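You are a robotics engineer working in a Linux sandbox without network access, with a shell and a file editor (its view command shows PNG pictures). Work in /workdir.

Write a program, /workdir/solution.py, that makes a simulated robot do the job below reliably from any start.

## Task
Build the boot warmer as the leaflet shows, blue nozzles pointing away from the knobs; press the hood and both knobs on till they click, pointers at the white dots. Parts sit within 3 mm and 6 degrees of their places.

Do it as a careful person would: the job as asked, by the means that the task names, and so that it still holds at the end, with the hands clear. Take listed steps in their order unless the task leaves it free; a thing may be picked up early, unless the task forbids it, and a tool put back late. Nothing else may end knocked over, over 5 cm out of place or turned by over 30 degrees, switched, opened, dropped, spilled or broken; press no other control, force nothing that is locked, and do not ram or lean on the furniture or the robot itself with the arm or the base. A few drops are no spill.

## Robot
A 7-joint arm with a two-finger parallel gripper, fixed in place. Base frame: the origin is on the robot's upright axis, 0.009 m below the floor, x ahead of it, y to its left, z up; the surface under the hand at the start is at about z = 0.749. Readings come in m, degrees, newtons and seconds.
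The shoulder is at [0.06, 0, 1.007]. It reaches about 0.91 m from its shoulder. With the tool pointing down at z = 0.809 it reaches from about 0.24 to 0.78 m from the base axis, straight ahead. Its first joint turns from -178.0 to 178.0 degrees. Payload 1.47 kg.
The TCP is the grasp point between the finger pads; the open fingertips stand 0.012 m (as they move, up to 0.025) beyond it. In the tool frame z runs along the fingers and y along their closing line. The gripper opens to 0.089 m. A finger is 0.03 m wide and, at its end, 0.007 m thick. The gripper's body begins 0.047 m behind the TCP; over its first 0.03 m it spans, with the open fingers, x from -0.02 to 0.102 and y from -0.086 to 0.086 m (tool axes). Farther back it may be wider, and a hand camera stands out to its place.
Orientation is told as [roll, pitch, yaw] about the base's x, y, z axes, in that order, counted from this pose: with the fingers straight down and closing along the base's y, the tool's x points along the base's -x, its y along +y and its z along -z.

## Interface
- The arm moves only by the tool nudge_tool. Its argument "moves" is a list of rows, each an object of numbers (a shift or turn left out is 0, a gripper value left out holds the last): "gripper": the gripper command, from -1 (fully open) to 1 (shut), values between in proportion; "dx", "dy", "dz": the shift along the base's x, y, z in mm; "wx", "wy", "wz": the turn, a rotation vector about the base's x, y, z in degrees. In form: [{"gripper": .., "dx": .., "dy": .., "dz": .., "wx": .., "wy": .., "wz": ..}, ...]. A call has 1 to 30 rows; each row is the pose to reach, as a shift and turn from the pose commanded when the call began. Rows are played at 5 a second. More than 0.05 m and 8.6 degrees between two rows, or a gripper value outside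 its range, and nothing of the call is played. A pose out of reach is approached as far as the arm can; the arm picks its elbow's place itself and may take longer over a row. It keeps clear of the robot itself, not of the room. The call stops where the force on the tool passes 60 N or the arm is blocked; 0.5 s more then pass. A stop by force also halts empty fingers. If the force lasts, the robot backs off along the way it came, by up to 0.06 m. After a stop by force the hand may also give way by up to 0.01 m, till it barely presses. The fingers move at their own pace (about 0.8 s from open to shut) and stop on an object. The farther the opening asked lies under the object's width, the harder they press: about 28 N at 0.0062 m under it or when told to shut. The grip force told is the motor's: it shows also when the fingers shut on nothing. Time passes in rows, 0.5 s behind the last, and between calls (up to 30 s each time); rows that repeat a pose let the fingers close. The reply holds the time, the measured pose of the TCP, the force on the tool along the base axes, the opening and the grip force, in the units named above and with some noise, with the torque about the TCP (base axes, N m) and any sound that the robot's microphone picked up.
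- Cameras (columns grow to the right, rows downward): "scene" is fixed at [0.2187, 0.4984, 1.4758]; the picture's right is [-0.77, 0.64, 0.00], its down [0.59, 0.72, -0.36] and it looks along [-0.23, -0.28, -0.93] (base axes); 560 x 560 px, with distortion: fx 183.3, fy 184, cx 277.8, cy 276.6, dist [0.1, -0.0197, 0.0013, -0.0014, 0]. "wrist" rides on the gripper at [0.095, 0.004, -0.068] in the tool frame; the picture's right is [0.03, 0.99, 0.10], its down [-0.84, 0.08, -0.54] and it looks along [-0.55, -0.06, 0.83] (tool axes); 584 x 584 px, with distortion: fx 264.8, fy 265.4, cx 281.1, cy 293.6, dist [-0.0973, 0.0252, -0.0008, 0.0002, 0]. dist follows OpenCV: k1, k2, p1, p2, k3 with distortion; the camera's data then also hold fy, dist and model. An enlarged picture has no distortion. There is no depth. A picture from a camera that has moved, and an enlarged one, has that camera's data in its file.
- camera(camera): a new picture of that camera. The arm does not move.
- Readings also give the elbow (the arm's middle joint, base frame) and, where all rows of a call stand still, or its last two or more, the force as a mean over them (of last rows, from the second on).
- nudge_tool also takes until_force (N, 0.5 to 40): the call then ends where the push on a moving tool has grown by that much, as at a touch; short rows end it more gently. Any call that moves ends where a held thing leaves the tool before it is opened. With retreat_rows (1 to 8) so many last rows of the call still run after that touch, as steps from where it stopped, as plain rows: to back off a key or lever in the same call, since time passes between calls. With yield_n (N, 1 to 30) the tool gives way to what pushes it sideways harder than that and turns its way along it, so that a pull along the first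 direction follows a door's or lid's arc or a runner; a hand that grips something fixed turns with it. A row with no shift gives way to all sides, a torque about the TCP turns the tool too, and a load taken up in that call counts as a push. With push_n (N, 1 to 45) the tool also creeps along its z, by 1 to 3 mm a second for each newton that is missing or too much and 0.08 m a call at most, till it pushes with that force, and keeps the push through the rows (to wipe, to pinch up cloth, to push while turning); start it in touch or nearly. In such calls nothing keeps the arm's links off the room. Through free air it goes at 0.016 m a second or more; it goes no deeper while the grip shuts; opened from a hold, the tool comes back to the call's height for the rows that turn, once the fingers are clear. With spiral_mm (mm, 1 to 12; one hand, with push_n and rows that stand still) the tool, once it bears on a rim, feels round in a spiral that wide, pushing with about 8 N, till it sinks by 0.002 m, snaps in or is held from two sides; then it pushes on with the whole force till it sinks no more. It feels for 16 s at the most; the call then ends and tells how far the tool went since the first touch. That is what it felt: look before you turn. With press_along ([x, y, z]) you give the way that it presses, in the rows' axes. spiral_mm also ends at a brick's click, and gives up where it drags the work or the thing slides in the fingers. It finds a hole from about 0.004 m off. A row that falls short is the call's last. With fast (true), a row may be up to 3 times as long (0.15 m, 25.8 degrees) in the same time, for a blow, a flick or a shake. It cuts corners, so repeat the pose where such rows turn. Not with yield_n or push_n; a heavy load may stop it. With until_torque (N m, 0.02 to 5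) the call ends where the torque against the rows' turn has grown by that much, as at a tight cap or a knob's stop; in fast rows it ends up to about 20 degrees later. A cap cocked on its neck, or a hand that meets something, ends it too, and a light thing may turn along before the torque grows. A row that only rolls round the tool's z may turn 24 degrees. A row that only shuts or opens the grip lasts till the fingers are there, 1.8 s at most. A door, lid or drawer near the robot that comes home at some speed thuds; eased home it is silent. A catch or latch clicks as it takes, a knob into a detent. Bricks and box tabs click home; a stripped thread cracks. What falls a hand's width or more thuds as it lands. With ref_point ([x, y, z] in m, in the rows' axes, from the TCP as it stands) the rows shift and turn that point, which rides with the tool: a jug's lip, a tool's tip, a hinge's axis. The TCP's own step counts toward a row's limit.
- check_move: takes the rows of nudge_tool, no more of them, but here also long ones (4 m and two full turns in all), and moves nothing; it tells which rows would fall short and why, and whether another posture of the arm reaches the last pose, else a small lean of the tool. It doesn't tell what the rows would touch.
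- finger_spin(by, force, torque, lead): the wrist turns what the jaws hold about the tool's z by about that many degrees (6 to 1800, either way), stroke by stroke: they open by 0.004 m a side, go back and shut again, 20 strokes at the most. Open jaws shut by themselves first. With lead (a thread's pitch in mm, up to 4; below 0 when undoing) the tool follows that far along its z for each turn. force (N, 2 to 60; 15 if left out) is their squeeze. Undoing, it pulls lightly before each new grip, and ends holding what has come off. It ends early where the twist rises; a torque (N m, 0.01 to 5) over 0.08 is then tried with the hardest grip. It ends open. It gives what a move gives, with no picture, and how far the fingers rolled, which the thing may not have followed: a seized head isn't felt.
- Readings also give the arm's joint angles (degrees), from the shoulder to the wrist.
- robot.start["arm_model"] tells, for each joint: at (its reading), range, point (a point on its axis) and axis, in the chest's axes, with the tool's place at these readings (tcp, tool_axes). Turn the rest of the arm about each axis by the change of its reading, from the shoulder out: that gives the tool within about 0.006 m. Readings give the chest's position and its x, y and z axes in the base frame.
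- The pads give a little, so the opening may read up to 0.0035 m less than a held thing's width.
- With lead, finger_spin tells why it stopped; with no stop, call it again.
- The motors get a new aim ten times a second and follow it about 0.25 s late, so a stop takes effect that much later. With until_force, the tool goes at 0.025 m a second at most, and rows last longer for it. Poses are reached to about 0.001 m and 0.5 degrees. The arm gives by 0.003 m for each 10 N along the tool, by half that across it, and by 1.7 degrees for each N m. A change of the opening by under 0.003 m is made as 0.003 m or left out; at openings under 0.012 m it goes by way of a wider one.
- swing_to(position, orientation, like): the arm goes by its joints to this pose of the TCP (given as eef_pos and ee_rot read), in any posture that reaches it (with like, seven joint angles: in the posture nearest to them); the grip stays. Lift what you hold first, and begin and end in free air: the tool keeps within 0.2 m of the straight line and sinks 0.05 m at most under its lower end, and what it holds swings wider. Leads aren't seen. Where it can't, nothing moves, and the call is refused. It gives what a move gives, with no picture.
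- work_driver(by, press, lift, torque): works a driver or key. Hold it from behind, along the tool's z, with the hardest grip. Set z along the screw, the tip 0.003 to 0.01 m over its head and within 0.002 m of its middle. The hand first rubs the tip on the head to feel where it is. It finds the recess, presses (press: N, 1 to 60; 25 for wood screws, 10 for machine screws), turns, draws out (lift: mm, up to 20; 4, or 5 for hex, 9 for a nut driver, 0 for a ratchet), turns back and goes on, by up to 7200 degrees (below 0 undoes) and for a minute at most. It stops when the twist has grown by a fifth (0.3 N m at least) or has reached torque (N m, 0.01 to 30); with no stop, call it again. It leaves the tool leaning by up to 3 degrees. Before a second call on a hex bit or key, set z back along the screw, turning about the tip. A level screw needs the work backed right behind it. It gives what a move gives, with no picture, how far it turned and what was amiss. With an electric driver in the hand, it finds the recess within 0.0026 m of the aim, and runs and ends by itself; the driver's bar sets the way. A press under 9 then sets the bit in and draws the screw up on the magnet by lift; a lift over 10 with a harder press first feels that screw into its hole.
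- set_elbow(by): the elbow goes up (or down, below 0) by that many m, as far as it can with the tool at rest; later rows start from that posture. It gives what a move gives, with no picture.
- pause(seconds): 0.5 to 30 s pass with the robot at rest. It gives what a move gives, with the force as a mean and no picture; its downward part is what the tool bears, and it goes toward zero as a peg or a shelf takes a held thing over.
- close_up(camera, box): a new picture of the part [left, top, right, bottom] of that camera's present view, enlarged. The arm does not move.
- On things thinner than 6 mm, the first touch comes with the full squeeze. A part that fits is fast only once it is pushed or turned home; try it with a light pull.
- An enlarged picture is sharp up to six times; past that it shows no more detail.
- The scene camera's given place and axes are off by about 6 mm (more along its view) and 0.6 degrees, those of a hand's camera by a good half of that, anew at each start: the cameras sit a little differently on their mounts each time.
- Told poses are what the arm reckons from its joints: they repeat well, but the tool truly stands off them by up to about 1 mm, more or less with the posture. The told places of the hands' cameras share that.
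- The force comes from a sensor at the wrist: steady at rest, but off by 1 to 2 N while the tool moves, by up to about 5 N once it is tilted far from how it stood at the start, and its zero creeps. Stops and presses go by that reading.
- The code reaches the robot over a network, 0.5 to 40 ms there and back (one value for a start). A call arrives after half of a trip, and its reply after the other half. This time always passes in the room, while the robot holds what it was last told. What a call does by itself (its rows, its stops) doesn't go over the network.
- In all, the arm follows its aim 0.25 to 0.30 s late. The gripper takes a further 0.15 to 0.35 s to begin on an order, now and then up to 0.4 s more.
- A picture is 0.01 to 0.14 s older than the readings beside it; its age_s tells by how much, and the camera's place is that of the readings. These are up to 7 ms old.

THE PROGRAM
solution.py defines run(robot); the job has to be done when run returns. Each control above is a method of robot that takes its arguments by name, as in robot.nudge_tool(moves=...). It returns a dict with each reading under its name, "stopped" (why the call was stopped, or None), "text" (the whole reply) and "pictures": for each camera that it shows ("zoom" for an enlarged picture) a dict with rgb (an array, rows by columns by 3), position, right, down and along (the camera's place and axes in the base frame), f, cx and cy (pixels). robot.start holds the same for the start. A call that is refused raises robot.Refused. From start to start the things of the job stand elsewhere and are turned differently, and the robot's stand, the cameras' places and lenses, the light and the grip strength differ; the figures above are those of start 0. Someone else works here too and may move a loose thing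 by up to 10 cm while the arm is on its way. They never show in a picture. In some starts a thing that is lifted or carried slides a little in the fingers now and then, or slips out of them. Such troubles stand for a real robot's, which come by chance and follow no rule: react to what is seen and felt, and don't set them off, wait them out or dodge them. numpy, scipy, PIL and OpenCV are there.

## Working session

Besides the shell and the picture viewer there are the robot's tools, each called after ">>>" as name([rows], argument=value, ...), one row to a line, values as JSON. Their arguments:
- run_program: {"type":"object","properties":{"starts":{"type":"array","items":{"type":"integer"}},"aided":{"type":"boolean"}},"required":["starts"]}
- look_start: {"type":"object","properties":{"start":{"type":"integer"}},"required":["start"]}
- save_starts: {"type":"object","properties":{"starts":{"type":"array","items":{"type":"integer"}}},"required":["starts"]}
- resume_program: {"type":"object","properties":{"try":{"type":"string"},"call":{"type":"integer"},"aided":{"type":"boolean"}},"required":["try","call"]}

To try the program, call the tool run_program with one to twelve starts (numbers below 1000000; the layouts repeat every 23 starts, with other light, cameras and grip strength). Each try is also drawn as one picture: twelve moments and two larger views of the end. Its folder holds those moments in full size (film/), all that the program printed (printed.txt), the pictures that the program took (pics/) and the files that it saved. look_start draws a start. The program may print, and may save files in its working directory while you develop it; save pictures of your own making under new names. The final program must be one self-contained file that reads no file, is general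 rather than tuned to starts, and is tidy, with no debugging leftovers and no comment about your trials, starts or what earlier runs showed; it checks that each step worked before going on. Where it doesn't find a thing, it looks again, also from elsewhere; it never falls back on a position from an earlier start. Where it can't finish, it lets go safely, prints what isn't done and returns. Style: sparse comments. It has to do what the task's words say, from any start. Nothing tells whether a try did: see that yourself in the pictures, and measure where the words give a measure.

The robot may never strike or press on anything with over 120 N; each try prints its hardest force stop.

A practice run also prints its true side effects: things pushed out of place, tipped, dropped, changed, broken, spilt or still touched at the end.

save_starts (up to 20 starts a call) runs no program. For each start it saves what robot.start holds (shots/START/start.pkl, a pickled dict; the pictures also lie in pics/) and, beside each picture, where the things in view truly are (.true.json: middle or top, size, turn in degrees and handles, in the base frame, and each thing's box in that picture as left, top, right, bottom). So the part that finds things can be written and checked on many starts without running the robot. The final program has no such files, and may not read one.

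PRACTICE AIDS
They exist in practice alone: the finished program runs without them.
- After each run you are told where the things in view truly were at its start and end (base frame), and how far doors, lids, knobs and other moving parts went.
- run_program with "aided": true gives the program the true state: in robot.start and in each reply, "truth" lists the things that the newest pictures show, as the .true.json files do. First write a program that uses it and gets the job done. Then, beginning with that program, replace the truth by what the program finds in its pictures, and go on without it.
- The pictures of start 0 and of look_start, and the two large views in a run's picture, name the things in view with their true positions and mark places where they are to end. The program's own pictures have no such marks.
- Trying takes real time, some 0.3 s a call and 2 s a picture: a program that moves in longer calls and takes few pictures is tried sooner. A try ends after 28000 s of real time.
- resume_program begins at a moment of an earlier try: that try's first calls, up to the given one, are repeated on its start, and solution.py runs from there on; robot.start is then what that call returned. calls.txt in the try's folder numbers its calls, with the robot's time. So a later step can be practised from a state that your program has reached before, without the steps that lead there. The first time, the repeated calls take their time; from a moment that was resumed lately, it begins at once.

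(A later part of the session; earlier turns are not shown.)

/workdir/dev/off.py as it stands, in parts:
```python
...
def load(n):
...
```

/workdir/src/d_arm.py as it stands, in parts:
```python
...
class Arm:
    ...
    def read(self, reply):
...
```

```bash
cd /workdir && cat src/c_vision.py
```

```text
# ---------------------------------------------------------------- seeing

def camera_pose(picture):
    axes = np.c_[picture['right'], picture['down'], picture['along']]
    return frame(picture['position'], Rotation.from_matrix(axes).as_matrix())


def sized(pose, scale):
    """Maps a shape's millimetres into the world."""
    return pose @ np.diag([scale * MM] * 3 + [1])


class Lens:
    def __init__(self, picture):
        self.focal = np.array([picture['f'], picture.get('fy', picture['f'])])
        self.centre = np.array([picture['cx'], picture['cy']])
        self.dist = picture.get('dist')
        self.size = np.array(picture['rgb'].shape[1::-1])

    def project(self, local):
        flat = np.clip(local[..., :2] / np.maximum(local[..., 2:], 1e-3), -8, 8)
        if self.dist is not None:
            k1, k2, p1, p2, k3 = self.dist
            r2 = np.minimum((flat ** 2).sum(-1, keepdims=True), 3.5)
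            flat = flat * (1 + r2 * (k1 + r2 * (k2 + r2 * k3)) + 2 * (flat @ (p2, p1))[..., None]) + r2 * (p2, p1)
        return flat * self.focal + self.centre


class View:
    """A picture, with the camera's place corrected by its mounting error."""

    def __init__(self, picture, error):
        self.lens = Lens(picture)
        self.told = camera_pose(picture)
        self.correct(error)
        self.tone = np.log(cv2.GaussianBlur(picture['rgb'].astype(np.float32), (0, 0), 0.7) + 14)
        self.clear = np.zeros(self.tone.shape[:2], np.uint8)
        self.clear[3:-3, 3:-3] = 1
        self.warmth = 0.7   # red over blue of the table top
        self.cache = {}

    def correct(self, error):
        self.pose = self.told @ error
        self.inverse = np.linalg.inv(self.pose)
        self.eye = self.pose[:3, 3]

    def project(self, points):
        return self.lens.project(apply(self.inverse, points))

    def pixel(self, point):
        """The size of a pixel at that point."""
        return max(apply(self.inverse, point)[2], 0.02) / self.lens.focal[0]

    def at(self, image, pixels):
        index = np.clip(pixels + 0.5, 0, self.lens.size - 1).astype(int)
        return image[index[..., 1], index[..., 0]]

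    def sees(self, points):
        return self.at(self.clear, self.project(points)) > 0

    def on_level(self, pixels, z):
        """The points at height z that these pixels show."""
        (fx, fy), (cx, cy) = self.lens.focal, self.lens.centre
        flat = cv2.undistortPoints(np.array(pixels, float)[:, None], np.array([[fx, 0, cx], [0, fy, cy], [0, 0, 1]]), self.lens.dist)
        rays = np.c_[flat[:, 0], np.ones(len(flat))] @ self.pose[:3, :3].T
        return self.eye + rays * (z - self.eye[2]) / np.minimum(rays[:, 2:], -1e-3)

    def hue(self, points):
        """Red and blue against green, as logarithms."""
        tone = self.at(self.tone, self.project(points))
        return tone[..., 0] - tone[..., 1], tone[..., 2] - tone[..., 1]

    def shows(self, colour, points):
        red, blue = self.hue(points)
        if colour == 'blue':
            return blue - red > 0.4
        if colour == 'green':
            return (red < -0.15) & (blue < -0.15)
        if colour == 'red':
            return (red > 0.3) & (red + blue > 0.15)
        if colour == 'orange':
            return (red > 0.22) & (blue < -0.25) & (red - blue > max(0.7, self.warmth))
        grey = (red - blue < 0.8 * self.warmth) & (red - blue > -0.45) & (abs(red + blue) < 0.4)
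        return grey | ((colour != 'grey') & (abs(red) < 0.35) & (blue < -0.3 - red))

    def cover(self, points):
        """Marks what lies behind the hull of these points as hidden."""
        local = apply(self.inverse, points)
        if (local[:, 2] > 0.005).all():
            cv2.fillConvexPoly(self.clear, cv2.convexHull(self.lens.project(local).astype(np.int32)), 0)

    def grain(self, blur):
        """Direction of the edges, as vectors of the doubled angle that saturate with contrast."""
        blur = round(max(blur, 0.5) * 2) / 2
        if blur not in self.cache:
            tone = cv2.GaussianBlur(self.tone, (0, 0), 0.3 + blur / 4)
            gx, gy = (cv2.Sobel(tone, -1, *d, scale=1 / 8) for d in ((1, 0), (0, 1)))
            tensor = np.dstack([(gx * gx - gy * gy).sum(2), 2 * (gx * gy).sum(2), (gx * gx + gy * gy).sum(2)])
            tensor = cv2.GaussianBlur(tensor / np.sqrt(tensor[..., 2:] + 1e-3), (0, 0), blur)
            self.cache[blur] = tensor[..., :2] / (tensor[..., 2:] + 0.1 / (1 + blur))
        return self.cache[blur]

    def trace(self, shape, model):
        """A shape's visible edge points, with their pixels and normals in this picture."""
        points, tangents = shape.outline(apply(np.linalg.inv(model), self.eye))
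        pixels = self.project(apply(model, points))
        along = self.project(apply(model, points + 0.1 * tangents)) - pixels
        return points, pixels, unit(along)[:, ::-1] * (1, -1)

    def edges_near(self, pixels, normals, reach):
        """For each pixel, how far along its normal the best edge lies, and how clear it is."""
        steps = np.arange(-np.ceil(reach) - 1, np.ceil(reach) + 1.1, 0.5)
        probe = (pixels[:, None] + steps[:, None] * normals[:, None]).astype(np.float32)
        aside = (normals[:, None, ::-1] * (1, -1)).astype(np.float32)
        left, right = (cv2.remap(self.tone, probe + d, None, cv2.INTER_CUBIC, borderMode=cv2.BORDER_REPLICATE)
                       for d in (aside, -aside))
        across = np.linalg.norm((left + right)[:, 2:] - (left + right)[:, :-2], axis=2) / 2
        lengthwise = np.linalg.norm(left - right, axis=2)[:, 2:-2] / 2
        low, mid, high = across[:, :-2], across[:, 1:-1], across[:, 2:]
        clarity = mid ** 2 / (mid ** 2 + 0.04 ** 2) * ((mid >= low) & (mid > high) & (lengthwise < 0.6 * mid))
        where = steps[2:-2] + 0.25 * (high - low) / np.maximum(2 * mid - low - high, 1e-6)
        best = (clarity * mid ** 0.3 * np.exp(-(steps[2:-2] / reach) ** 2)).argmax(1)
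        rows = np.arange(len(pixels))
        return np.clip(where[rows, best], -2 * reach, 2 * reach), clarity[rows, best] * self.at(self.clear, pixels)


def scan(view, shape, model, shifts, slack):
    """How well the outline matches at each shift of the model, give or take slack."""
    scores = np.zeros(len(shifts))
    tile = 0.1 * np.linalg.norm(model[:3, 3] + shifts.mean(0) - view.eye)
    _, tiles = np.unique(np.round(shifts / tile) @ (1, 1e3, 1e6), return_inverse=True)
    field = view.grain(0.7 * slack / view.pixel(model[:3, 3] + shifts.mean(0))) * view.clear[..., None]
    for t in range(tiles.max() + 1):
        group = np.flatnonzero(tiles == t)
        points, _, normals = view.trace(shape, shifted(model, shifts[group].mean(0)))
        some = slice(None, None, len(points) // 70 + 1)
        nx, ny = normals[some].T
        found = view.at(field, view.project(apply(model, points[some]) + shifts[group, None]))
        scores[group] = (found[..., 0] @ (nx * nx - ny * ny) + found[..., 1] @ (2 * nx * ny)) / max(len(nx), 1)
    return scores


def align(shape, views, models, spread, reach):
    """Fits parameters x, expected to be 0 +- spread, so that the shape at models(x) lies on each view's edges."""
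    spread = np.array(spread, float)
    x = np.zeros(len(spread))
    for reach in [reach] + [max(reach * 0.6 ** i, 1.5) for i in range(int(np.log(max(reach, 2)) * 2) + 1)]:
        matches = []
        for view, model in zip(views, models(x)):
            points, pixels, normals = view.trace(shape, model)
            where, clarity = view.edges_near(pixels, normals, reach)
            matches.append((view, points, pixels + where[:, None] * normals, normals, clarity))
        clarity = np.concatenate([match[4] for match in matches])

        def misses(x):
            return np.concatenate([((view.project(apply(model, points)) - edge) * normals).sum(1)
                                   for (view, points, edge, normals, _), model in zip(matches, models(x))])

        miss = misses(x)
        slope = np.array([misses(x + step) - miss for step in np.eye(len(x)) * 1e-3]).T * 1e3
        step = np.zeros(len(x))
        for soft in (1, 0.6, 0.4, 0.33):
            weight = clarity / (1 + ((miss + slope @ step) / (soft * reach)) ** 2) / (4 + reach)
            step = -np.linalg.solve(slope.T @ (slope * weight[:, None]) + np.diag(spread ** -2),
                                    slope.T @ (weight * miss) + x / spread ** 2)
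        x += step
    return x


def support(view, shape, model, slack=0.3 * MM):
    """The share of the unhidden outline that lies on edges, and the share that is unhidden."""
    _, pixels, normals = view.trace(shape, model)
    reach = max(1.0, slack / view.pixel(model[:3, 3]))
    where, clarity = view.edges_near(pixels, normals, reach)
    seen = view.at(view.clear, pixels)
    return (clarity * (abs(where) < reach)).sum() / max(seen.sum(), 1), seen.mean()


def peaks(points, scores, apart, count):
    """Indices of the best points that keep their distance from better ones."""
    left, best = np.argsort(-scores), []
    while len(left) and len(best) < count:
        best.append(left[0])
        left = left[np.linalg.norm(points[left] - points[left[0]], axis=1) > apart]
    return best


def disc(radius, step):
    ticks = np.arange(-int(radius / step), int(radius / step) + 1) * step
    points = grid(ticks, ticks, [0])
    return points[np.linalg.norm(points, axis=1) <= radius * 1.001]


def slide(pose, x):
    """The pose shifted by x[:3] mm and turned by x[3] degrees about the vertical."""
    return frame(pose[:3, 3] + x[:3] * MM, rotation(z=x[3]) @ pose[:3, :3])


def fit_base(view, pose, scale, slack):
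    """The base's pose and size from one picture, and how well it fits."""
    options = []
    shifts = disc(slack, slack / 3)
    for turn, size in itertools.product((-150 * slack, 0, 150 * slack), (1 - 3 * slack, 1, 1 + 3 * slack)):
        turned = pose @ upright((0, 0, 0), turn)
        scores = scan(view, BASE_BODY, sized(turned, scale * size), shifts, slack / 3)
        options.append((scores.max(), shifted(turned, shifts[scores.argmax()]), scale * size))
    _, pose, scale = max(options, key=lambda option: option[0])
    x = align(BASE_BODY, [view], lambda x: [sized(slide(pose, x), scale * (1 + x[4] / 100))], (9, 9, 0.01, 4, 4),
              max(3, slack / 3 / view.pixel(pose[:3, 3])))
    pose, scale = slide(pose, x), scale * (1 + x[4] / 100)
    fit, seen = support(view, BASE_BODY, sized(pose, scale), 1.5 * MM)
    return pose, scale, fit * min(1, seen / 0.6)


def spot_base(view, level):
    """Looks for the base round each red spot; its rough pose and size, or None."""
    redness = view.tone[..., 0] - view.tone[..., 1:].max(2)
    contrast = redness - cv2.medianBlur(np.clip(redness * 100 + 100, 0, 255).astype(np.uint8), 31) / 100 + 1
    count, _, stats, centres = cv2.connectedComponentsWithStats(((contrast > 0.25) & (view.clear > 0)).astype(np.uint8))
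    spots = view.on_level(centres, level + DECK * MM)
    deck = grid((-135, -70, 0, 80, 135), (-8, 12), [DECK])
    options = []
    for spot, area in zip(spots[1:], stats[1:, cv2.CC_STAT_AREA]):
        if not 8 * MM < np.sqrt(area) * view.pixel(spot) < 32 * MM or np.linalg.norm(spot[:2]) > 1.0:
            continue
        for yaw, scale in itertools.product(range(0, 360, 4), (0.94, 1.0, 1.06)):
            pose = upright(spot, yaw) @ frame(-RED_DISC * scale * MM)
            if view.shows('grey', apply(sized(pose, scale), deck)).mean() >= 0.7:
                options.append((scan(view, BASE_BODY, sized(pose, scale), np.zeros((1, 3)), 7 * MM)[0], pose, scale))
    options.sort(key=lambda option: -option[0])
    fits = [fit_base(view, pose, scale, 8 * MM) for _, pose, scale in options[:3]]
    pose, scale, fit = max(fits, key=lambda f: f[2], default=(None, None, 0))
    return (pose, scale, fit) if fit > 0.55 else None


def spot_leaflet(views, places):
    """The leaflet's pose, found by its dark panel and its rules, or None."""
    dark = on_leaflet(*grid((0.67, 0.8, 0.93), (0.05, 0.15)).T) * MM
    light = on_leaflet(*grid((0.3, 0.58, 0.635, 0.97), (0.06, 0.22)).T) * MM
    options = []
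    for yaw in range(0, 360, 4):
        axes = rotation(z=yaw)
        near = places[unit(places[:, :2]) @ axes[:2, 1] > 0.3]
        for view in views:
            shade = view.at(view.tone[..., 1], view.project(near[:, None] + np.r_[dark, light] @ axes.T))
            good = near[np.sort(shade[:, 6:], 1)[:, 1] - np.sort(shade[:, :6], 1)[:, 3] > 0.45]
            if len(good):
                scores = scan(view, LEAFLET, sized(frame(axes=axes), 1), good, 10 * MM)
                options.append((scores.max(), frame(good[scores.argmax()], axes)))
    fits = []
    for _, pose in sorted(options, key=lambda option: -option[0])[:4]:
        pose = slide(pose, align(LEAFLET, views, lambda x: [sized(slide(pose, x), 1)] * len(views), (15, 15, 1, 4), 8))
        fit, seen = np.transpose([support(view, LEAFLET, sized(pose, 1), 4 * MM) for view in views])
        fits.append((fit @ seen / (seen.sum() + 0.1), pose))
    fit, pose = max(fits, key=lambda f: f[0], default=(0, None))
    return (pose, fit) if fit > 0.3 else None
```

```bash
cd /workdir && cat src/d_arm.py dev/off.py dev/build.sh dev/data_run.py dev/mont.py
```

```text
# ---------------------------------------------------------------- the arm

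FULL_OPENING = 0.0888
PAD_LENGTH = 0.038
PAD_HALF_WIDTH = 0.015


class Trouble(Exception):
    """A step went wrong; the job goes on after a fresh look."""


class Dropped(Trouble):
    pass


def fingertip(opening):
    """How far the fingertips stand beyond the TCP; they swing forward as they close."""
    return np.sqrt(0.055 ** 2 - (opening / 2 - 0.009) ** 2) - 0.030


def hand_boxes(opening, closed=None):
    """Boxes round the +y half of the hand, for all openings from this one down to closed."""
    closed = opening if closed is None else closed
    inner, a = closed / 2 / MM, opening / 2 / MM
    tip = fingertip(closed) / MM
    knuckle = 54 + 0.75 * a
    return MM * np.array([
        [(-15.5, inner, tip - 42), (15.5, a + 7, tip)],
        [(-9, inner + 2, tip - 44), (9, a + 14, tip - 10)],
        [(-14, inner + 4, tip - 54), (14, a + 23, tip - 42)],
        [(-14, min(inner + 4, 17), tip - 68), (14, a + 35, tip - 54)],
        [(-8, 20, -90), (8, knuckle, -33 - 0.45 * inner)],
        [(-24, 0, -80), (24, 53, -47)],
        [(-38, 0, -200), (38, 55, -80)],
        [(-58, 0, -126), (-30, 30, -80)],
        [(70, 0, -104), (122, 24, -60)],
        [(30, 0, -132), (80, 12, -88)]])


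def box_distance(boxes, points):
    outside = np.maximum(boxes[:, 0] - points[:, None], points[:, None] - boxes[:, 1])
    return np.linalg.norm(np.maximum(outside, 0), axis=2) + np.minimum(outside.max(2), 0)


def box_corners(boxes):
    """Corners of each box and of its mirror image in y."""
    pick = grid((0, 1), (0, 1), (0, 1)).astype(bool)
    corners = np.where(pick, boxes[:, None, 1], boxes[:, None, 0])
    return np.concatenate([corners, corners * (1, -1, 1)])


def tool_axes(facing, lean=0.0):
    """Fingers down and the camera looking towards facing; the fingers lean that way too."""
    return rotation(z=facing) @ rotation(y=-lean) @ DOWN_AXES


class Kinematics:
    def __init__(self, start):
        model = start['arm_model']
        chest = frame(start['chest position'], np.transpose(start['chest axes']))
        self.zero = np.array(model['at'])
        self.limits = np.array(model['range']) + (8, -8)
        self.limits[3, 0] = 38
        self.points = apply(chest, model['point'])
        self.axes = unit(np.array(model['axis']) @ chest[:3, :3].T)
        self.tool = chest @ frame(model['tcp'], np.transpose(model['tool_axes']))
        self.shoulder = self.points[1]

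    def polar(self, points):
        flat = (points - self.shoulder)[..., :2]
        return np.linalg.norm(flat, axis=-1), heading(flat)

    def point_at(self, radius, bearing, z):
        return np.r_[self.shoulder[:2], z] + radius * rotation(z=bearing)[:, 0]

    def forward(self, joints):
        """Tool poses, joint points and joint axes for rows of joint angles."""
        chain = np.tile(np.eye(4), (len(joints), 1, 1))
        link = chain.copy()
        points, axes = [], []
        for point, axis, angle in zip(self.points, self.axes, np.radians(joints - self.zero).T):
            points.append(chain[:, :3, :3] @ point + chain[:, :3, 3])
            axes.append(chain[:, :3, :3] @ axis)
            link[:, :3, :3] = Rotation.from_rotvec(angle[:, None] * axis).as_matrix()
            link[:, :3, 3] = point - link[:, :3, :3] @ point
            chain = chain @ link
        return chain @ self.tool, np.stack(points, 1), np.stack(axes, 1)

    def solve(self, poses):
        """Elbow-up joint angles for the poses, and how awkward they are (inf: out of reach)."""
        poses = np.reshape(poses, (-1, 4, 4))
        _, bearing = self.polar(poses[:, :3, 3] - 0.25 * poses[:, :3, 2])
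        joints = np.tile([0.0, 5, 0, 115, 0, 60, 0], (len(poses), 1))
        joints[:, 0] = bearing
        joints[:, 6] = wrap(bearing - heading(poses[:, :3, 1]) - 90)
        freedom = np.array([1, 1, 0.03, 1, 1, 1, 1])
        miss = np.ones(len(poses))
        for _ in range(30):
            busy = miss > 1e-4
            if not busy.any():
                break
            now, points, axes = self.forward(joints[busy])
            turn = Rotation.from_matrix(poses[busy, :3, :3] @ now[:, :3, :3].transpose(0, 2, 1)).as_rotvec()
            error = np.c_[poses[busy, :3, 3] - now[:, :3, 3], 0.3 * turn]
            miss[busy] = np.linalg.norm(error, axis=1)
            slope = np.concatenate([np.cross(axes, now[:, None, :3, 3] - points), 0.3 * axes], 2)
            weighted = slope * freedom[:, None]
            normal = slope.transpose(0, 2, 1) @ weighted + 2e-5 * np.eye(6)
            step = np.degrees(weighted @ np.linalg.solve(normal, error[..., None]))[..., 0]
            joints[busy] += step / np.maximum(1, abs(step).max(1, keepdims=True) / 25)
            joints[:, 3] = np.maximum(joints[:, 3], 30)
        joints[:, 6] = wrap(joints[:, 6])
        spare = np.minimum(joints - self.limits[:, 0], self.limits[:, 1] - joints).min(1)
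        strain = (np.maximum(0, 1 - spare / 20) + np.maximum(0, abs(joints[:, 4]) - 45) / 45
                  + np.maximum(0, 1 - joints[:, 5] / 15).clip(0, 1) / 2)
        return joints, np.where((miss < 1e-3) & (spare > 0) & (abs(joints[:, 4]) < 115), strain, np.inf)


class Arm:
    """Motion, gripper and readings."""

    def __init__(self, robot):
        self.robot = robot
        self.kin = Kinematics(robot.start)
        self.holding = False
        self.clicked = False
        self.read(robot.start)

    def read(self, reply):
        self.tool = frame(reply['eef_pos'], Rotation.from_euler('xyz', reply['ee_rot'], degrees=True).as_matrix() @ DOWN_AXES)
        self.joints = np.array(reply['joint angles'])
        self.force = np.array(reply.get('mean force', reply['force']))
        self.opening = reply['opening']
        self.stopped = reply['stopped']
        self.clicked |= 'click' in reply['text']
        if self.holding and (self.opening < 0.012 or 'left the tool' in reply['text']):
            self.holding = False
            raise Dropped('the part slipped out of the fingers')

    def row(self, pose):
        values = np.r_[(pose[:3, 3] - self.tool[:3, 3]) / MM, turn_between(self.tool, pose)]
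        return dict(zip(('dx', 'dy', 'dz', 'wx', 'wy', 'wz'), values.tolist()))

    def nudge(self, rows, **options):
        self.read(self.robot.nudge_tool(moves=rows, **options))

    def follow(self, poses, step=0.045, **options):
        """Goes through the poses on straight lines; False if it was stopped."""
        path = [self.tool]
        for pose in poses:
            start, turn = path[-1], turn_between(path[-1], pose)
            count = int(max(distance(start, pose) / step, np.linalg.norm(turn) / 7.8)) + 1
            path += [frame(start[:3, 3] + t * (pose - start)[:3, 3], rotation(*turn * t) @ start[:3, :3])
                     for t in np.arange(1, count + 1) / count]
        path = path[1:]
        while path:
            leg = list(itertools.takewhile(lambda p: np.linalg.norm(turn_between(self.tool, p)) < 120, path[:30]))
            self.nudge([self.row(pose) for pose in leg], **options)
            if self.stopped or distance(self.tool, leg[-1]) > 0.012:
                return False
            path = path[len(leg):]
        return True

    def move(self, pose, step=0.03):
        if not self.follow([pose], step) or np.linalg.norm(turn_between(self.tool, pose)) > 4:
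            raise Trouble('the arm did not get there')

    def settle(self, pose, point=(0, 0, 0), tolerance=0.25 * MM):
        """Trims the pose until this point of the tool stands where it would in that pose."""
        for _ in range(4):
            error = apply(pose, point) - apply(self.tool, point)
            if np.linalg.norm(error[:2]) < tolerance and abs(error[2]) < 3 * tolerance:
                return
            self.nudge([self.row(shifted(self.tool, error))] * 2)

    def swing(self, joints):
        pose = self.kin.forward(joints[None])[0][0]
        angles = Rotation.from_matrix(pose[:3, :3] @ DOWN_AXES).as_euler('xyz', degrees=True)
        try:
            self.read(self.robot.swing_to(position=pose[:3, 3].tolist(), orientation=angles.tolist(), like=joints.tolist()))
        except self.robot.Refused:
            return self.follow(self.kin.forward(spaced(self.joints, joints, 12)[1:])[0])
        return not self.stopped

    def rest(self):
        self.nudge([{'dz': 0}] * 2)

    def set_opening(self, opening):
        self.holding = False
        if abs(opening - self.opening) > 0.0015:
            self.nudge([{'gripper': float(np.clip(1 - 2 * opening / FULL_OPENING, -1, 1))}])


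import sys,pickle,glob,time,json
for f in sorted(glob.glob('/workdir/src/[a-z]_*.py')): exec(compile(open(f).read(),f,'exec'))
np.set_printoptions(precision=2,suppress=True,linewidth=170)
KN={k.name:k for k in KINDS}
def tpose(x,s):
    P=upright(np.r_[x['centre'][:2],x['foot_top_z'][0]],x['yaw'])
    return P@frame((0,-.0114*s,0)) if x['name']=='boot nozzle' else P
def load(n):
    T,st,mount,log=pickle.load(open(glob.glob(f'/workdir/runs/*_start{n}/data.pkl')[0],'rb'))
    V=[]
    for tag,p,q,op,_ in log:
        p=dict(p,rgb=cv2.imdecode(p['rgb'],1)); v=View(p,np.eye(4)); v.tag=tag; v.rgb=p['rgb']
        if tag=='wide':
            for c in box_corners(hand_boxes(op)[:6]): v.cover(apply(v.pose@np.linalg.inv(mount),c))
        V.append(v)
    return T,T[0]['size'][0]/.3,V,st
def draw(v,items,z=1):
    im=cv2.resize(np.clip(np.exp(v.tone)-14,0,255).astype(np.uint8),None,fx=z,fy=z); im[cv2.resize(v.clear,None,fx=z,fy=z)==0]//=2
    for sh,m in items:
        for u in v.trace(sh,m)[1]: cv2.circle(im,tuple(np.round((u+.5)*z-.5).astype(int)),0 if z==1 else 1,(0,255,255),-1)
    return im[...,::-1]
def truecal(v,T,s):
    # per-view camera correction from the truth
    for reach in (10,6,4,2,2):
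        M=[]
        for x in T:
            sh=KN[x['name']].shape if x['name'] in KN else BASE_BODY; m=sized(tpose(x,s),s); p,u,n=v.trace(sh,m); w,c=v.edges_near(u,n,reach); M.append((apply(m,p),u+w[:,None]*n,n,c))
        P,U,N,C=(np.concatenate(a) for a in zip(*M))
        f=lambda x:((v.lens.project(apply(np.linalg.inv(v.pose@offset(x)),P))-U)*N).sum(1)
        r=f(np.zeros(6)); J=np.array([f(e)-r for e in np.eye(6)*1e-3]).T*1e3; x=np.zeros(6)
        for i in range(5): w=C/(1+((r+J@x)/reach*2)**2); x=-np.linalg.solve(J.T@(J*w[:,None])+np.eye(6),J.T@(w*r))
        v.correct(np.linalg.inv(v.told)@v.pose@offset(x))
#!/bin/bash
# usage: build.sh [extra dev files]
cd /workdir; cat src/[a-z]_*.py "$@" > solution.py; python3 -c "import solution"
import pickle
def run(robot):
    arm=Arm(robot); kin=arm.kin; log=[]; T={}
    def keep(tag,r):
        p=list(r['pictures'].values())[0]; log.append((tag,dict(p,rgb=cv2.imencode('.png',p['rgb'])[1]),arm.joints,arm.opening,r['truth']))
    def go(pose):
        q,st=kin.solve(pose); 
        if not np.isfinite(st[0]): print('unreach'); return False
        for j in spaced(arm.joints,q[0],200)[1:]: arm.swing(j)
        arm.rest(); e=abs(arm.joints-q[0]).max()
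        if e>3: print('off',e.round(1))
        return True
    b=robot.start['truth'][0]; c=np.array(b['centre']); r0,b0=kin.polar(c)
    w=robot.start['pictures']['wrist']; mount=np.linalg.inv(arm.tool)@frame(w['position'],np.c_[w['right'],w['down'],w['along']])
    arm.move(shifted(arm.tool,UP*(1.13-arm.tool[2,3])))
    sc=robot.start['pictures']['scene']; side=np.sign(wrap(kin.polar(sc['position'])[1]-b0))
    for db in (35,0,-35):
        go(frame(kin.point_at(.48,b0+db*side,1.11),tool_axes(b0+db*side+180,-28))); keep('wide',robot.camera(camera='wrist'))
    go(frame(kin.point_at(.3,b0-60*side,1.11),tool_axes(b0-60*side+180,0)))
    keep('scene',robot.camera(camera='scene'))
    for db in (-28,0,28):
        X=kin.point_at(.55,b0+db,.77)-sc['position']; z=X@sc['along']; u=np.array([X@sc['right'],X@sc['down']])/z*sc['f']+(sc['cx'],sc['cy']); h=.3*sc['f']/z; u=np.clip(u,h,560-h)
        keep('szoom',robot.close_up(camera='scene',box=[int(v) for v in np.r_[u-h,u+h]]))
    pickle.dump((robot.start['truth'],{k:v for k,v in robot.start.items() if k!='pictures'},mount,log),open('data.pkl','wb'))
import sys, cv2, numpy as np
out, cols, size = sys.argv[1], int(sys.argv[2]), int(sys.argv[3])
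ims=[]
for f in sys.argv[4:]:
    im=cv2.imread(f); s=size/max(im.shape[:2]); im=cv2.resize(im,None,fx=s,fy=s,interpolation=cv2.INTER_AREA if s<1 else cv2.INTER_CUBIC)
    c=np.zeros((size,size,3),np.uint8); c[:im.shape[0],:im.shape[1]]=im[:size,:size]
    cv2.putText(c,f.split('/')[-1][:-4],(3,14),0,.45,(0,255,255),1); ims.append(c)
while len(ims)%cols: ims.append(np.zeros_like(ims[0]))
cv2.imwrite(out,np.vstack([np.hstack(ims[i:i+cols]) for i in range(0,len(ims),cols)]))
```

```bash
cd /workdir && cat dev/t_base.py dev/col.py; ls runs/008_start46 runs/008_start46/pics v | head -120; python3 -c "
exec(open('dev/off.py').read())
T,s,V,st=load(46)
for x in T: print(x)
print(st.keys())
"
```

```text
exec(open('/workdir/dev/off.py').read())
for n in range(40):
    st=pickle.load(open(f'/workdir/shots/{n}/start.pkl','rb')); b=json.load(open(f'/workdir/shots/{n}/pics/000_scene.true.json'))['things'][0]; o=[]
    for c in ('scene','wrist'):
        t=time.time(); r=spot_base(View(st['pictures'][c],np.eye(4)),.74)
        o.append('none' if r is None else '%.0f %.0f %.2f f%.2f'%(np.linalg.norm(r[0][:2,3]-b['centre'][:2])*1000,wrap(heading(r[0][:3,0])-b['yaw']),r[1]/b['size'][0]*.3,r[2]))
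    print(n,o,end='\n' if n%3==2 else ' | ')
print()
ims=[]
for n in range(46,58):
    T,s,V,st=load(n); W=[v for v in V if v.tag=='wide']
    for v in V: truecal(v,T,s)
    P=disc(1.05,.012)+UP*T[0]['foot_top_z'][0]; P=P[(np.linalg.norm(P[:,:2],axis=1)>.4)&(np.linalg.norm(P[:,:2]-T[0]['centre'][:2],axis=1)<.6)]
    t=time.time(); r=spot_leaflet(V[:4],P); pose=r[0]
    x=align(LEAFLET,V,lambda x:[sized(slide(pose,x)@offset((0,0,0,x[5],0,0)),1+x[4]/100)]*len(V),(5,5,1,2,3,3),6)
    print(n,round(s,2),round(r[1],2),x,'%.1fs'%(time.time()-t)); m=sized(slide(pose,x)@offset((0,0,0,x[5],0,0)),1+x[4]/100)
    G=apply(m,on_leaflet(*np.meshgrid(np.linspace(0,1,400),np.linspace(1,0,283)))); out=np.zeros((283,400,3),np.uint8)
    for v in sorted(V,key=lambda v:-v.pixel(G[140,200])):
        ok=v.sees(G); out[ok]=cv2.remap(v.rgb,v.project(G).astype(np.float32),None,cv2.INTER_CUBIC)[ok]
    ims.append(out[...,::-1])
cv2.imwrite('/workdir/v/a.png',np.vstack([np.hstack(ims[i:i+4]) for i in (0,4,8)]))
exec(open('/workdir/dev/off.py').read())
im=np.full((700,1400,3),255,np.uint8)
COL={'air pipe':(160,160,160),'glove nozzle':(0,140,255),'boot nozzle':(255,0,0),'air filter':(0,200,200),'scent cartridge':(0,180,0),'filter hood':(0,0,0),'timer knob':(120,0,120),'heat knob':(0,0,255),'table':(30,70,130),'base':(255,200,0)}
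def put(n,t,ref):
    a,b,l=t[0]-t[1],t[2]-t[1],t.mean()-ref.mean()
    cv2.circle(im,(int(250+a*280),int(250-b*250)),2,COL[n],-1); cv2.circle(im,(int(1000+(a-b)*130),int(150-l*220)),2,COL[n],-1)
for n in range(46,58):
    T,s,V,st=load(n)
    for v in V:
        if v.tag=='scene': continue
        truecal(v,T,s); B=sized(tpose(T[0],s),s)
        P=apply(B,np.r_[spokes(40)*(220,150,0),spokes(40)*(300,170,0)]); t=v.at(v.tone,v.project(P))[v.sees(P)]; ref=np.median(t,0); put('table',ref,ref); put('table',t[np.argsort(t[:,0]-t[:,2])[len(t)*8//10]],ref)
        P=apply(B,grid(np.arange(-140,140,20),[0],[56])); 
        if v.sees(P).any(): put('base',np.median(v.at(v.tone,v.project(P))[v.sees(P)],0),ref)
        for x in T[1:]:
            k=KN[x['name']]; m=sized(tpose(x,s),s); p=k.skin*(.7,.7,1) if k is not BOOT else k.shape.centres; P=apply(m,p)
            if v.sees(P).all(): put(k.name,np.median(v.at(v.tone,v.project(P)),0),ref)
for g in np.arange(-2,3,.5):
    cv2.line(im,(int(250+g*280),0),(int(250+g*280),700),(200,200,200) if g else 0) if g<1.6 else 0; cv2.line(im,(0,int(250-g*250)),(700,int(250-g*250)),(200,200,200) if g else 0)
    cv2.line(im,(int(1000+g*130),0),(int(1000+g*130),700),(200,200,200) if g else 0); cv2.line(im,(720,int(150-g*220)),(1400,int(150-g*220)),(200,200,200) if g else 0)
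cv2.imwrite('/workdir/v/a.png',im)
runs/008_start46:
calls.txt
data.pkl
film
film.png
pics
printed.txt
solution.py

runs/008_start46/pics:
000_scene.json
000_scene.png
000_wrist.json
000_wrist.png
005_wrist.json
005_wrist.png
008_wrist.json
008_wrist.png
011_wrist.json
011_wrist.png
015_scene.json
015_scene.png
016_zoom.json
016_zoom.png
017_zoom.json
017_zoom.png
018_zoom.json
018_zoom.png

v:
a.png
b.png
leaf.png
ov.jpg
{'name': 'blower base', 'centre': [0.301, 0.466, 0.786], 'size': [0.303, 0.171, 0.075], 'yaw': -38.0, 'tilt': 0, 'foot_top_z': [0.749, 0.824]}
{'name': 'air pipe', 'centre': [-0.046, 0.474, 0.796], 'size': [0.038, 0.038, 0.094], 'yaw': 134.0, 'tilt': 0, 'foot_top_z': [0.749, 0.843]}
{'name': 'air pipe', 'centre': [0.006, 0.636, 0.796], 'size': [0.038, 0.038, 0.094], 'yaw': -84.0, 'tilt': 0, 'foot_top_z': [0.749, 0.843]}
{'name': 'air pipe', 'centre': [0.017, 0.501, 0.796], 'size': [0.038, 0.038, 0.094], 'yaw': -49.0, 'tilt': 0, 'foot_top_z': [0.749, 0.843]}
{'name': 'air pipe', 'centre': [0.532, 0.376, 0.796], 'size': [0.038, 0.038, 0.094], 'yaw': -24.0, 'tilt': 0, 'foot_top_z': [0.749, 0.843]}
{'name': 'air pipe', 'centre': [0.439, 0.584, 0.796], 'size': [0.038, 0.038, 0.094], 'yaw': -30.0, 'tilt': 0, 'foot_top_z': [0.749, 0.843]}
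{'name': 'air pipe', 'centre': [0.44, 0.207, 0.796], 'size': [0.038, 0.038, 0.094], 'yaw': 118.0, 'tilt': 0, 'foot_top_z': [0.749, 0.843]}
{'name': 'glove nozzle', 'centre': [-0.026, 0.729, 0.79], 'size': [0.038, 0.038, 0.082], 'yaw': 0.0, 'tilt': 0, 'foot_top_z': [0.749, 0.831]}
{'name': 'boot nozzle', 'centre': [0.551, 0.454, 0.786], 'size': [0.038, 0.061, 0.074], 'yaw': 34.0, 'tilt': 0, 'foot_top_z': [0.749, 0.823]}
{'name': 'glove nozzle', 'centre': [0.159, 0.63, 0.79], 'size': [0.038, 0.038, 0.082], 'yaw': -46.0, 'tilt': 0, 'foot_top_z': [0.749, 0.831]}
{'name': 'boot nozzle', 'centre': [0.549, 0.203, 0.786], 'size': [0.038, 0.061, 0.074], 'yaw': -116.0, 'tilt': 0, 'foot_top_z': [0.749, 0.823]}
{'name': 'air filter', 'centre': [0.203, 0.363, 0.767], 'size': [0.04, 0.04, 0.036], 'yaw': -1.0, 'tilt': 0, 'foot_top_z': [0.749, 0.785]}
{'name': 'scent cartridge', 'centre': [0.196, 0.296, 0.768], 'size': [0.024, 0.024, 0.038], 'yaw': 86.0, 'tilt': 0, 'foot_top_z': [0.749, 0.787]}
{'name': 'filter hood', 'centre': [0.334, 0.251, 0.77], 'size': [0.056, 0.056, 0.042], 'yaw': -168.0, 'tilt': 0, 'foot_top_z': [0.749, 0.791]}
{'name': 'timer knob', 'centre': [0.452, 0.133, 0.758], 'size': [0.03, 0.03, 0.018], 'yaw': 141.0, 'tilt': 0, 'foot_top_z': [0.749, 0.767]}
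{'name': 'heat knob', 'centre': [0.295, 0.204, 0.758], 'size': [0.03, 0.03, 0.018], 'yaw': 57.0, 'tilt': 0, 'foot_top_z': [0.749, 0.767]}
dict_keys(['stopped', 'text', 'time_s', 'eef_pos', 'ee_rot', 'force', 'wrist_torque', 'opening', 'gripper_force', 'joint angles', 'elbow', 'chest position', 'chest axes', 'truth', 'arm_model'])
```

View /workdir/start0/pics/000_scene.png

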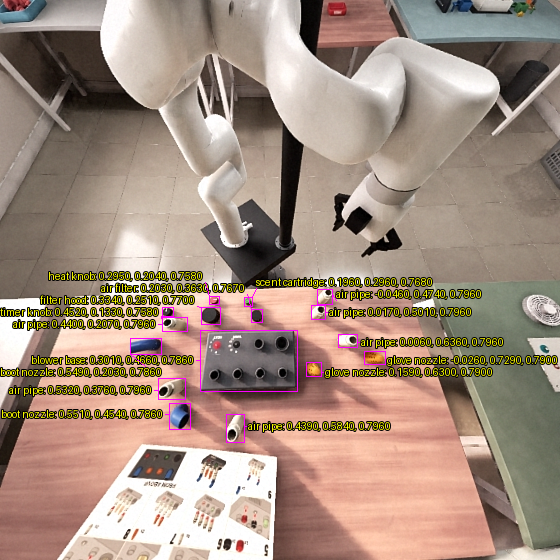

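```bash
cd /workdir && python3 dev/mont.py v/a.png 3 584 runs/008_start48/pics/{005,008,011}_wrist.png runs/008_start48/pics/01[678]_zoom.png; ls runs/008_start48/pics; python3 -c "
import cv2
print(cv2.imread('runs/008_start48/pics/016_zoom.png').shape)"; cat runs/008_start48/calls.txt | cut -c1-200
```

```text
000_scene.json
000_scene.png
000_wrist.json
000_wrist.png
006_wrist.json
006_wrist.png
009_wrist.json
009_wrist.png
013_wrist.json
013_wrist.png
016_scene.json
016_scene.png
017_zoom.json
017_zoom.png
018_zoom.json
018_zoom.png
019_zoom.json
019_zoom.png
1 1.4 s nudge_tool
2 3.4 s swing_to
3 5.7 s swing_to
4 6.6 s nudge_tool
5 6.6 s camera
6 8.7 s swing_to
7 10.4 s nudge_tool
8 10.4 s camera
9 11.8 s swing_to
10 12.7 s nudge_tool
11 12.7 s camera
12 14.3 s swing_to
13 15.2 s nudge_tool
14 15.2 s camera
15 15.2 s close_up
16 15.2 s close_up
17 15.3 s close_up[ WARN:0@0.006] global loadsave.cpp:275 findDecoder imread_('runs/008_start48/pics/005_wrist.png'): can't open/read file: check file path/integrity
Traceback (most recent call last):
  File "/workdir/dev/mont.py", line 5, in <module>
    im=cv2.imread(f); s=size/max(im.shape[:2]); im=cv2.resize(im,None,fx=s,fy=s,interpolation=cv2.INTER_AREA if s<1 else cv2.INTER_CUBIC)
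                                 ^^^^^^^^
AttributeError: 'NoneType' object has no attribute 'shape'
[ WARN:0@0.006] global loadsave.cpp:275 findDecoder imread_('runs/008_start48/pics/016_zoom.png'): can't open/read file: check file path/integrity
Traceback (most recent call last):
  File "<string>", line 3, in <module>
    print(cv2.imread('runs/008_start48/pics/016_zoom.png').shape)
          ^^^^^^^^^^^^^^^^^^^^^^^^^^^^^^^^^^^^^^^^^^^^^^^^^^^^^^
AttributeError: 'NoneType' object has no attribute 'shape'
```

View /workdir/v/a.png

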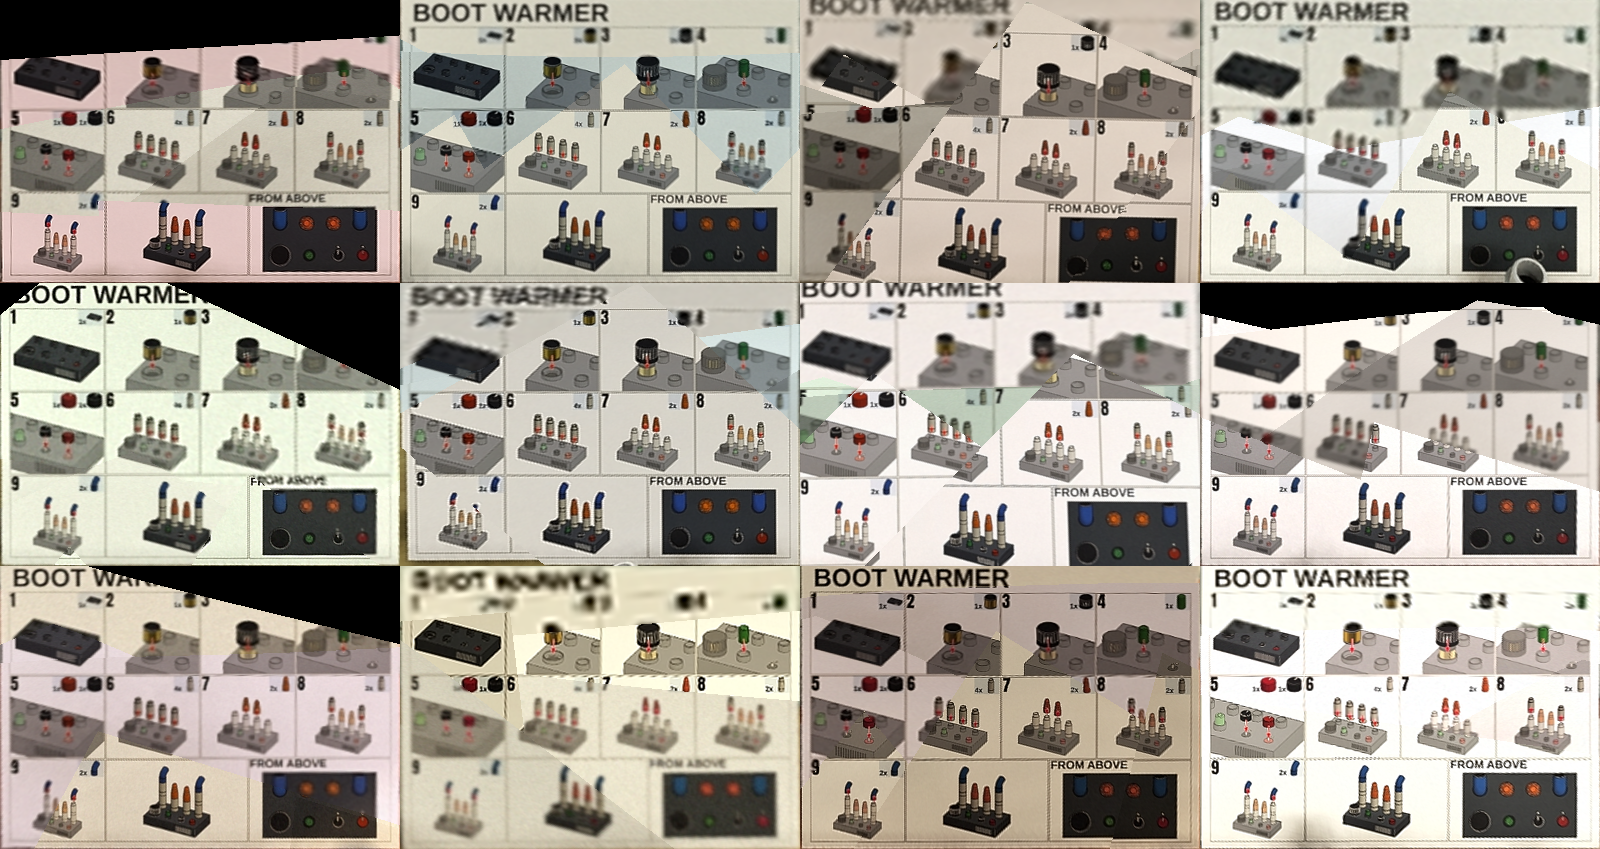

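```bash
cd /workdir && python3 dev/mont.py v/a.png 3 584 runs/008_start48/pics/{006,009,013}_wrist.png runs/008_start48/pics/01[789]_zoom.png; python3 -c "
import cv2
print(cv2.imread('runs/008_start48/pics/017_zoom.png').shape)"
```

```text
(560, 560, 3)
```

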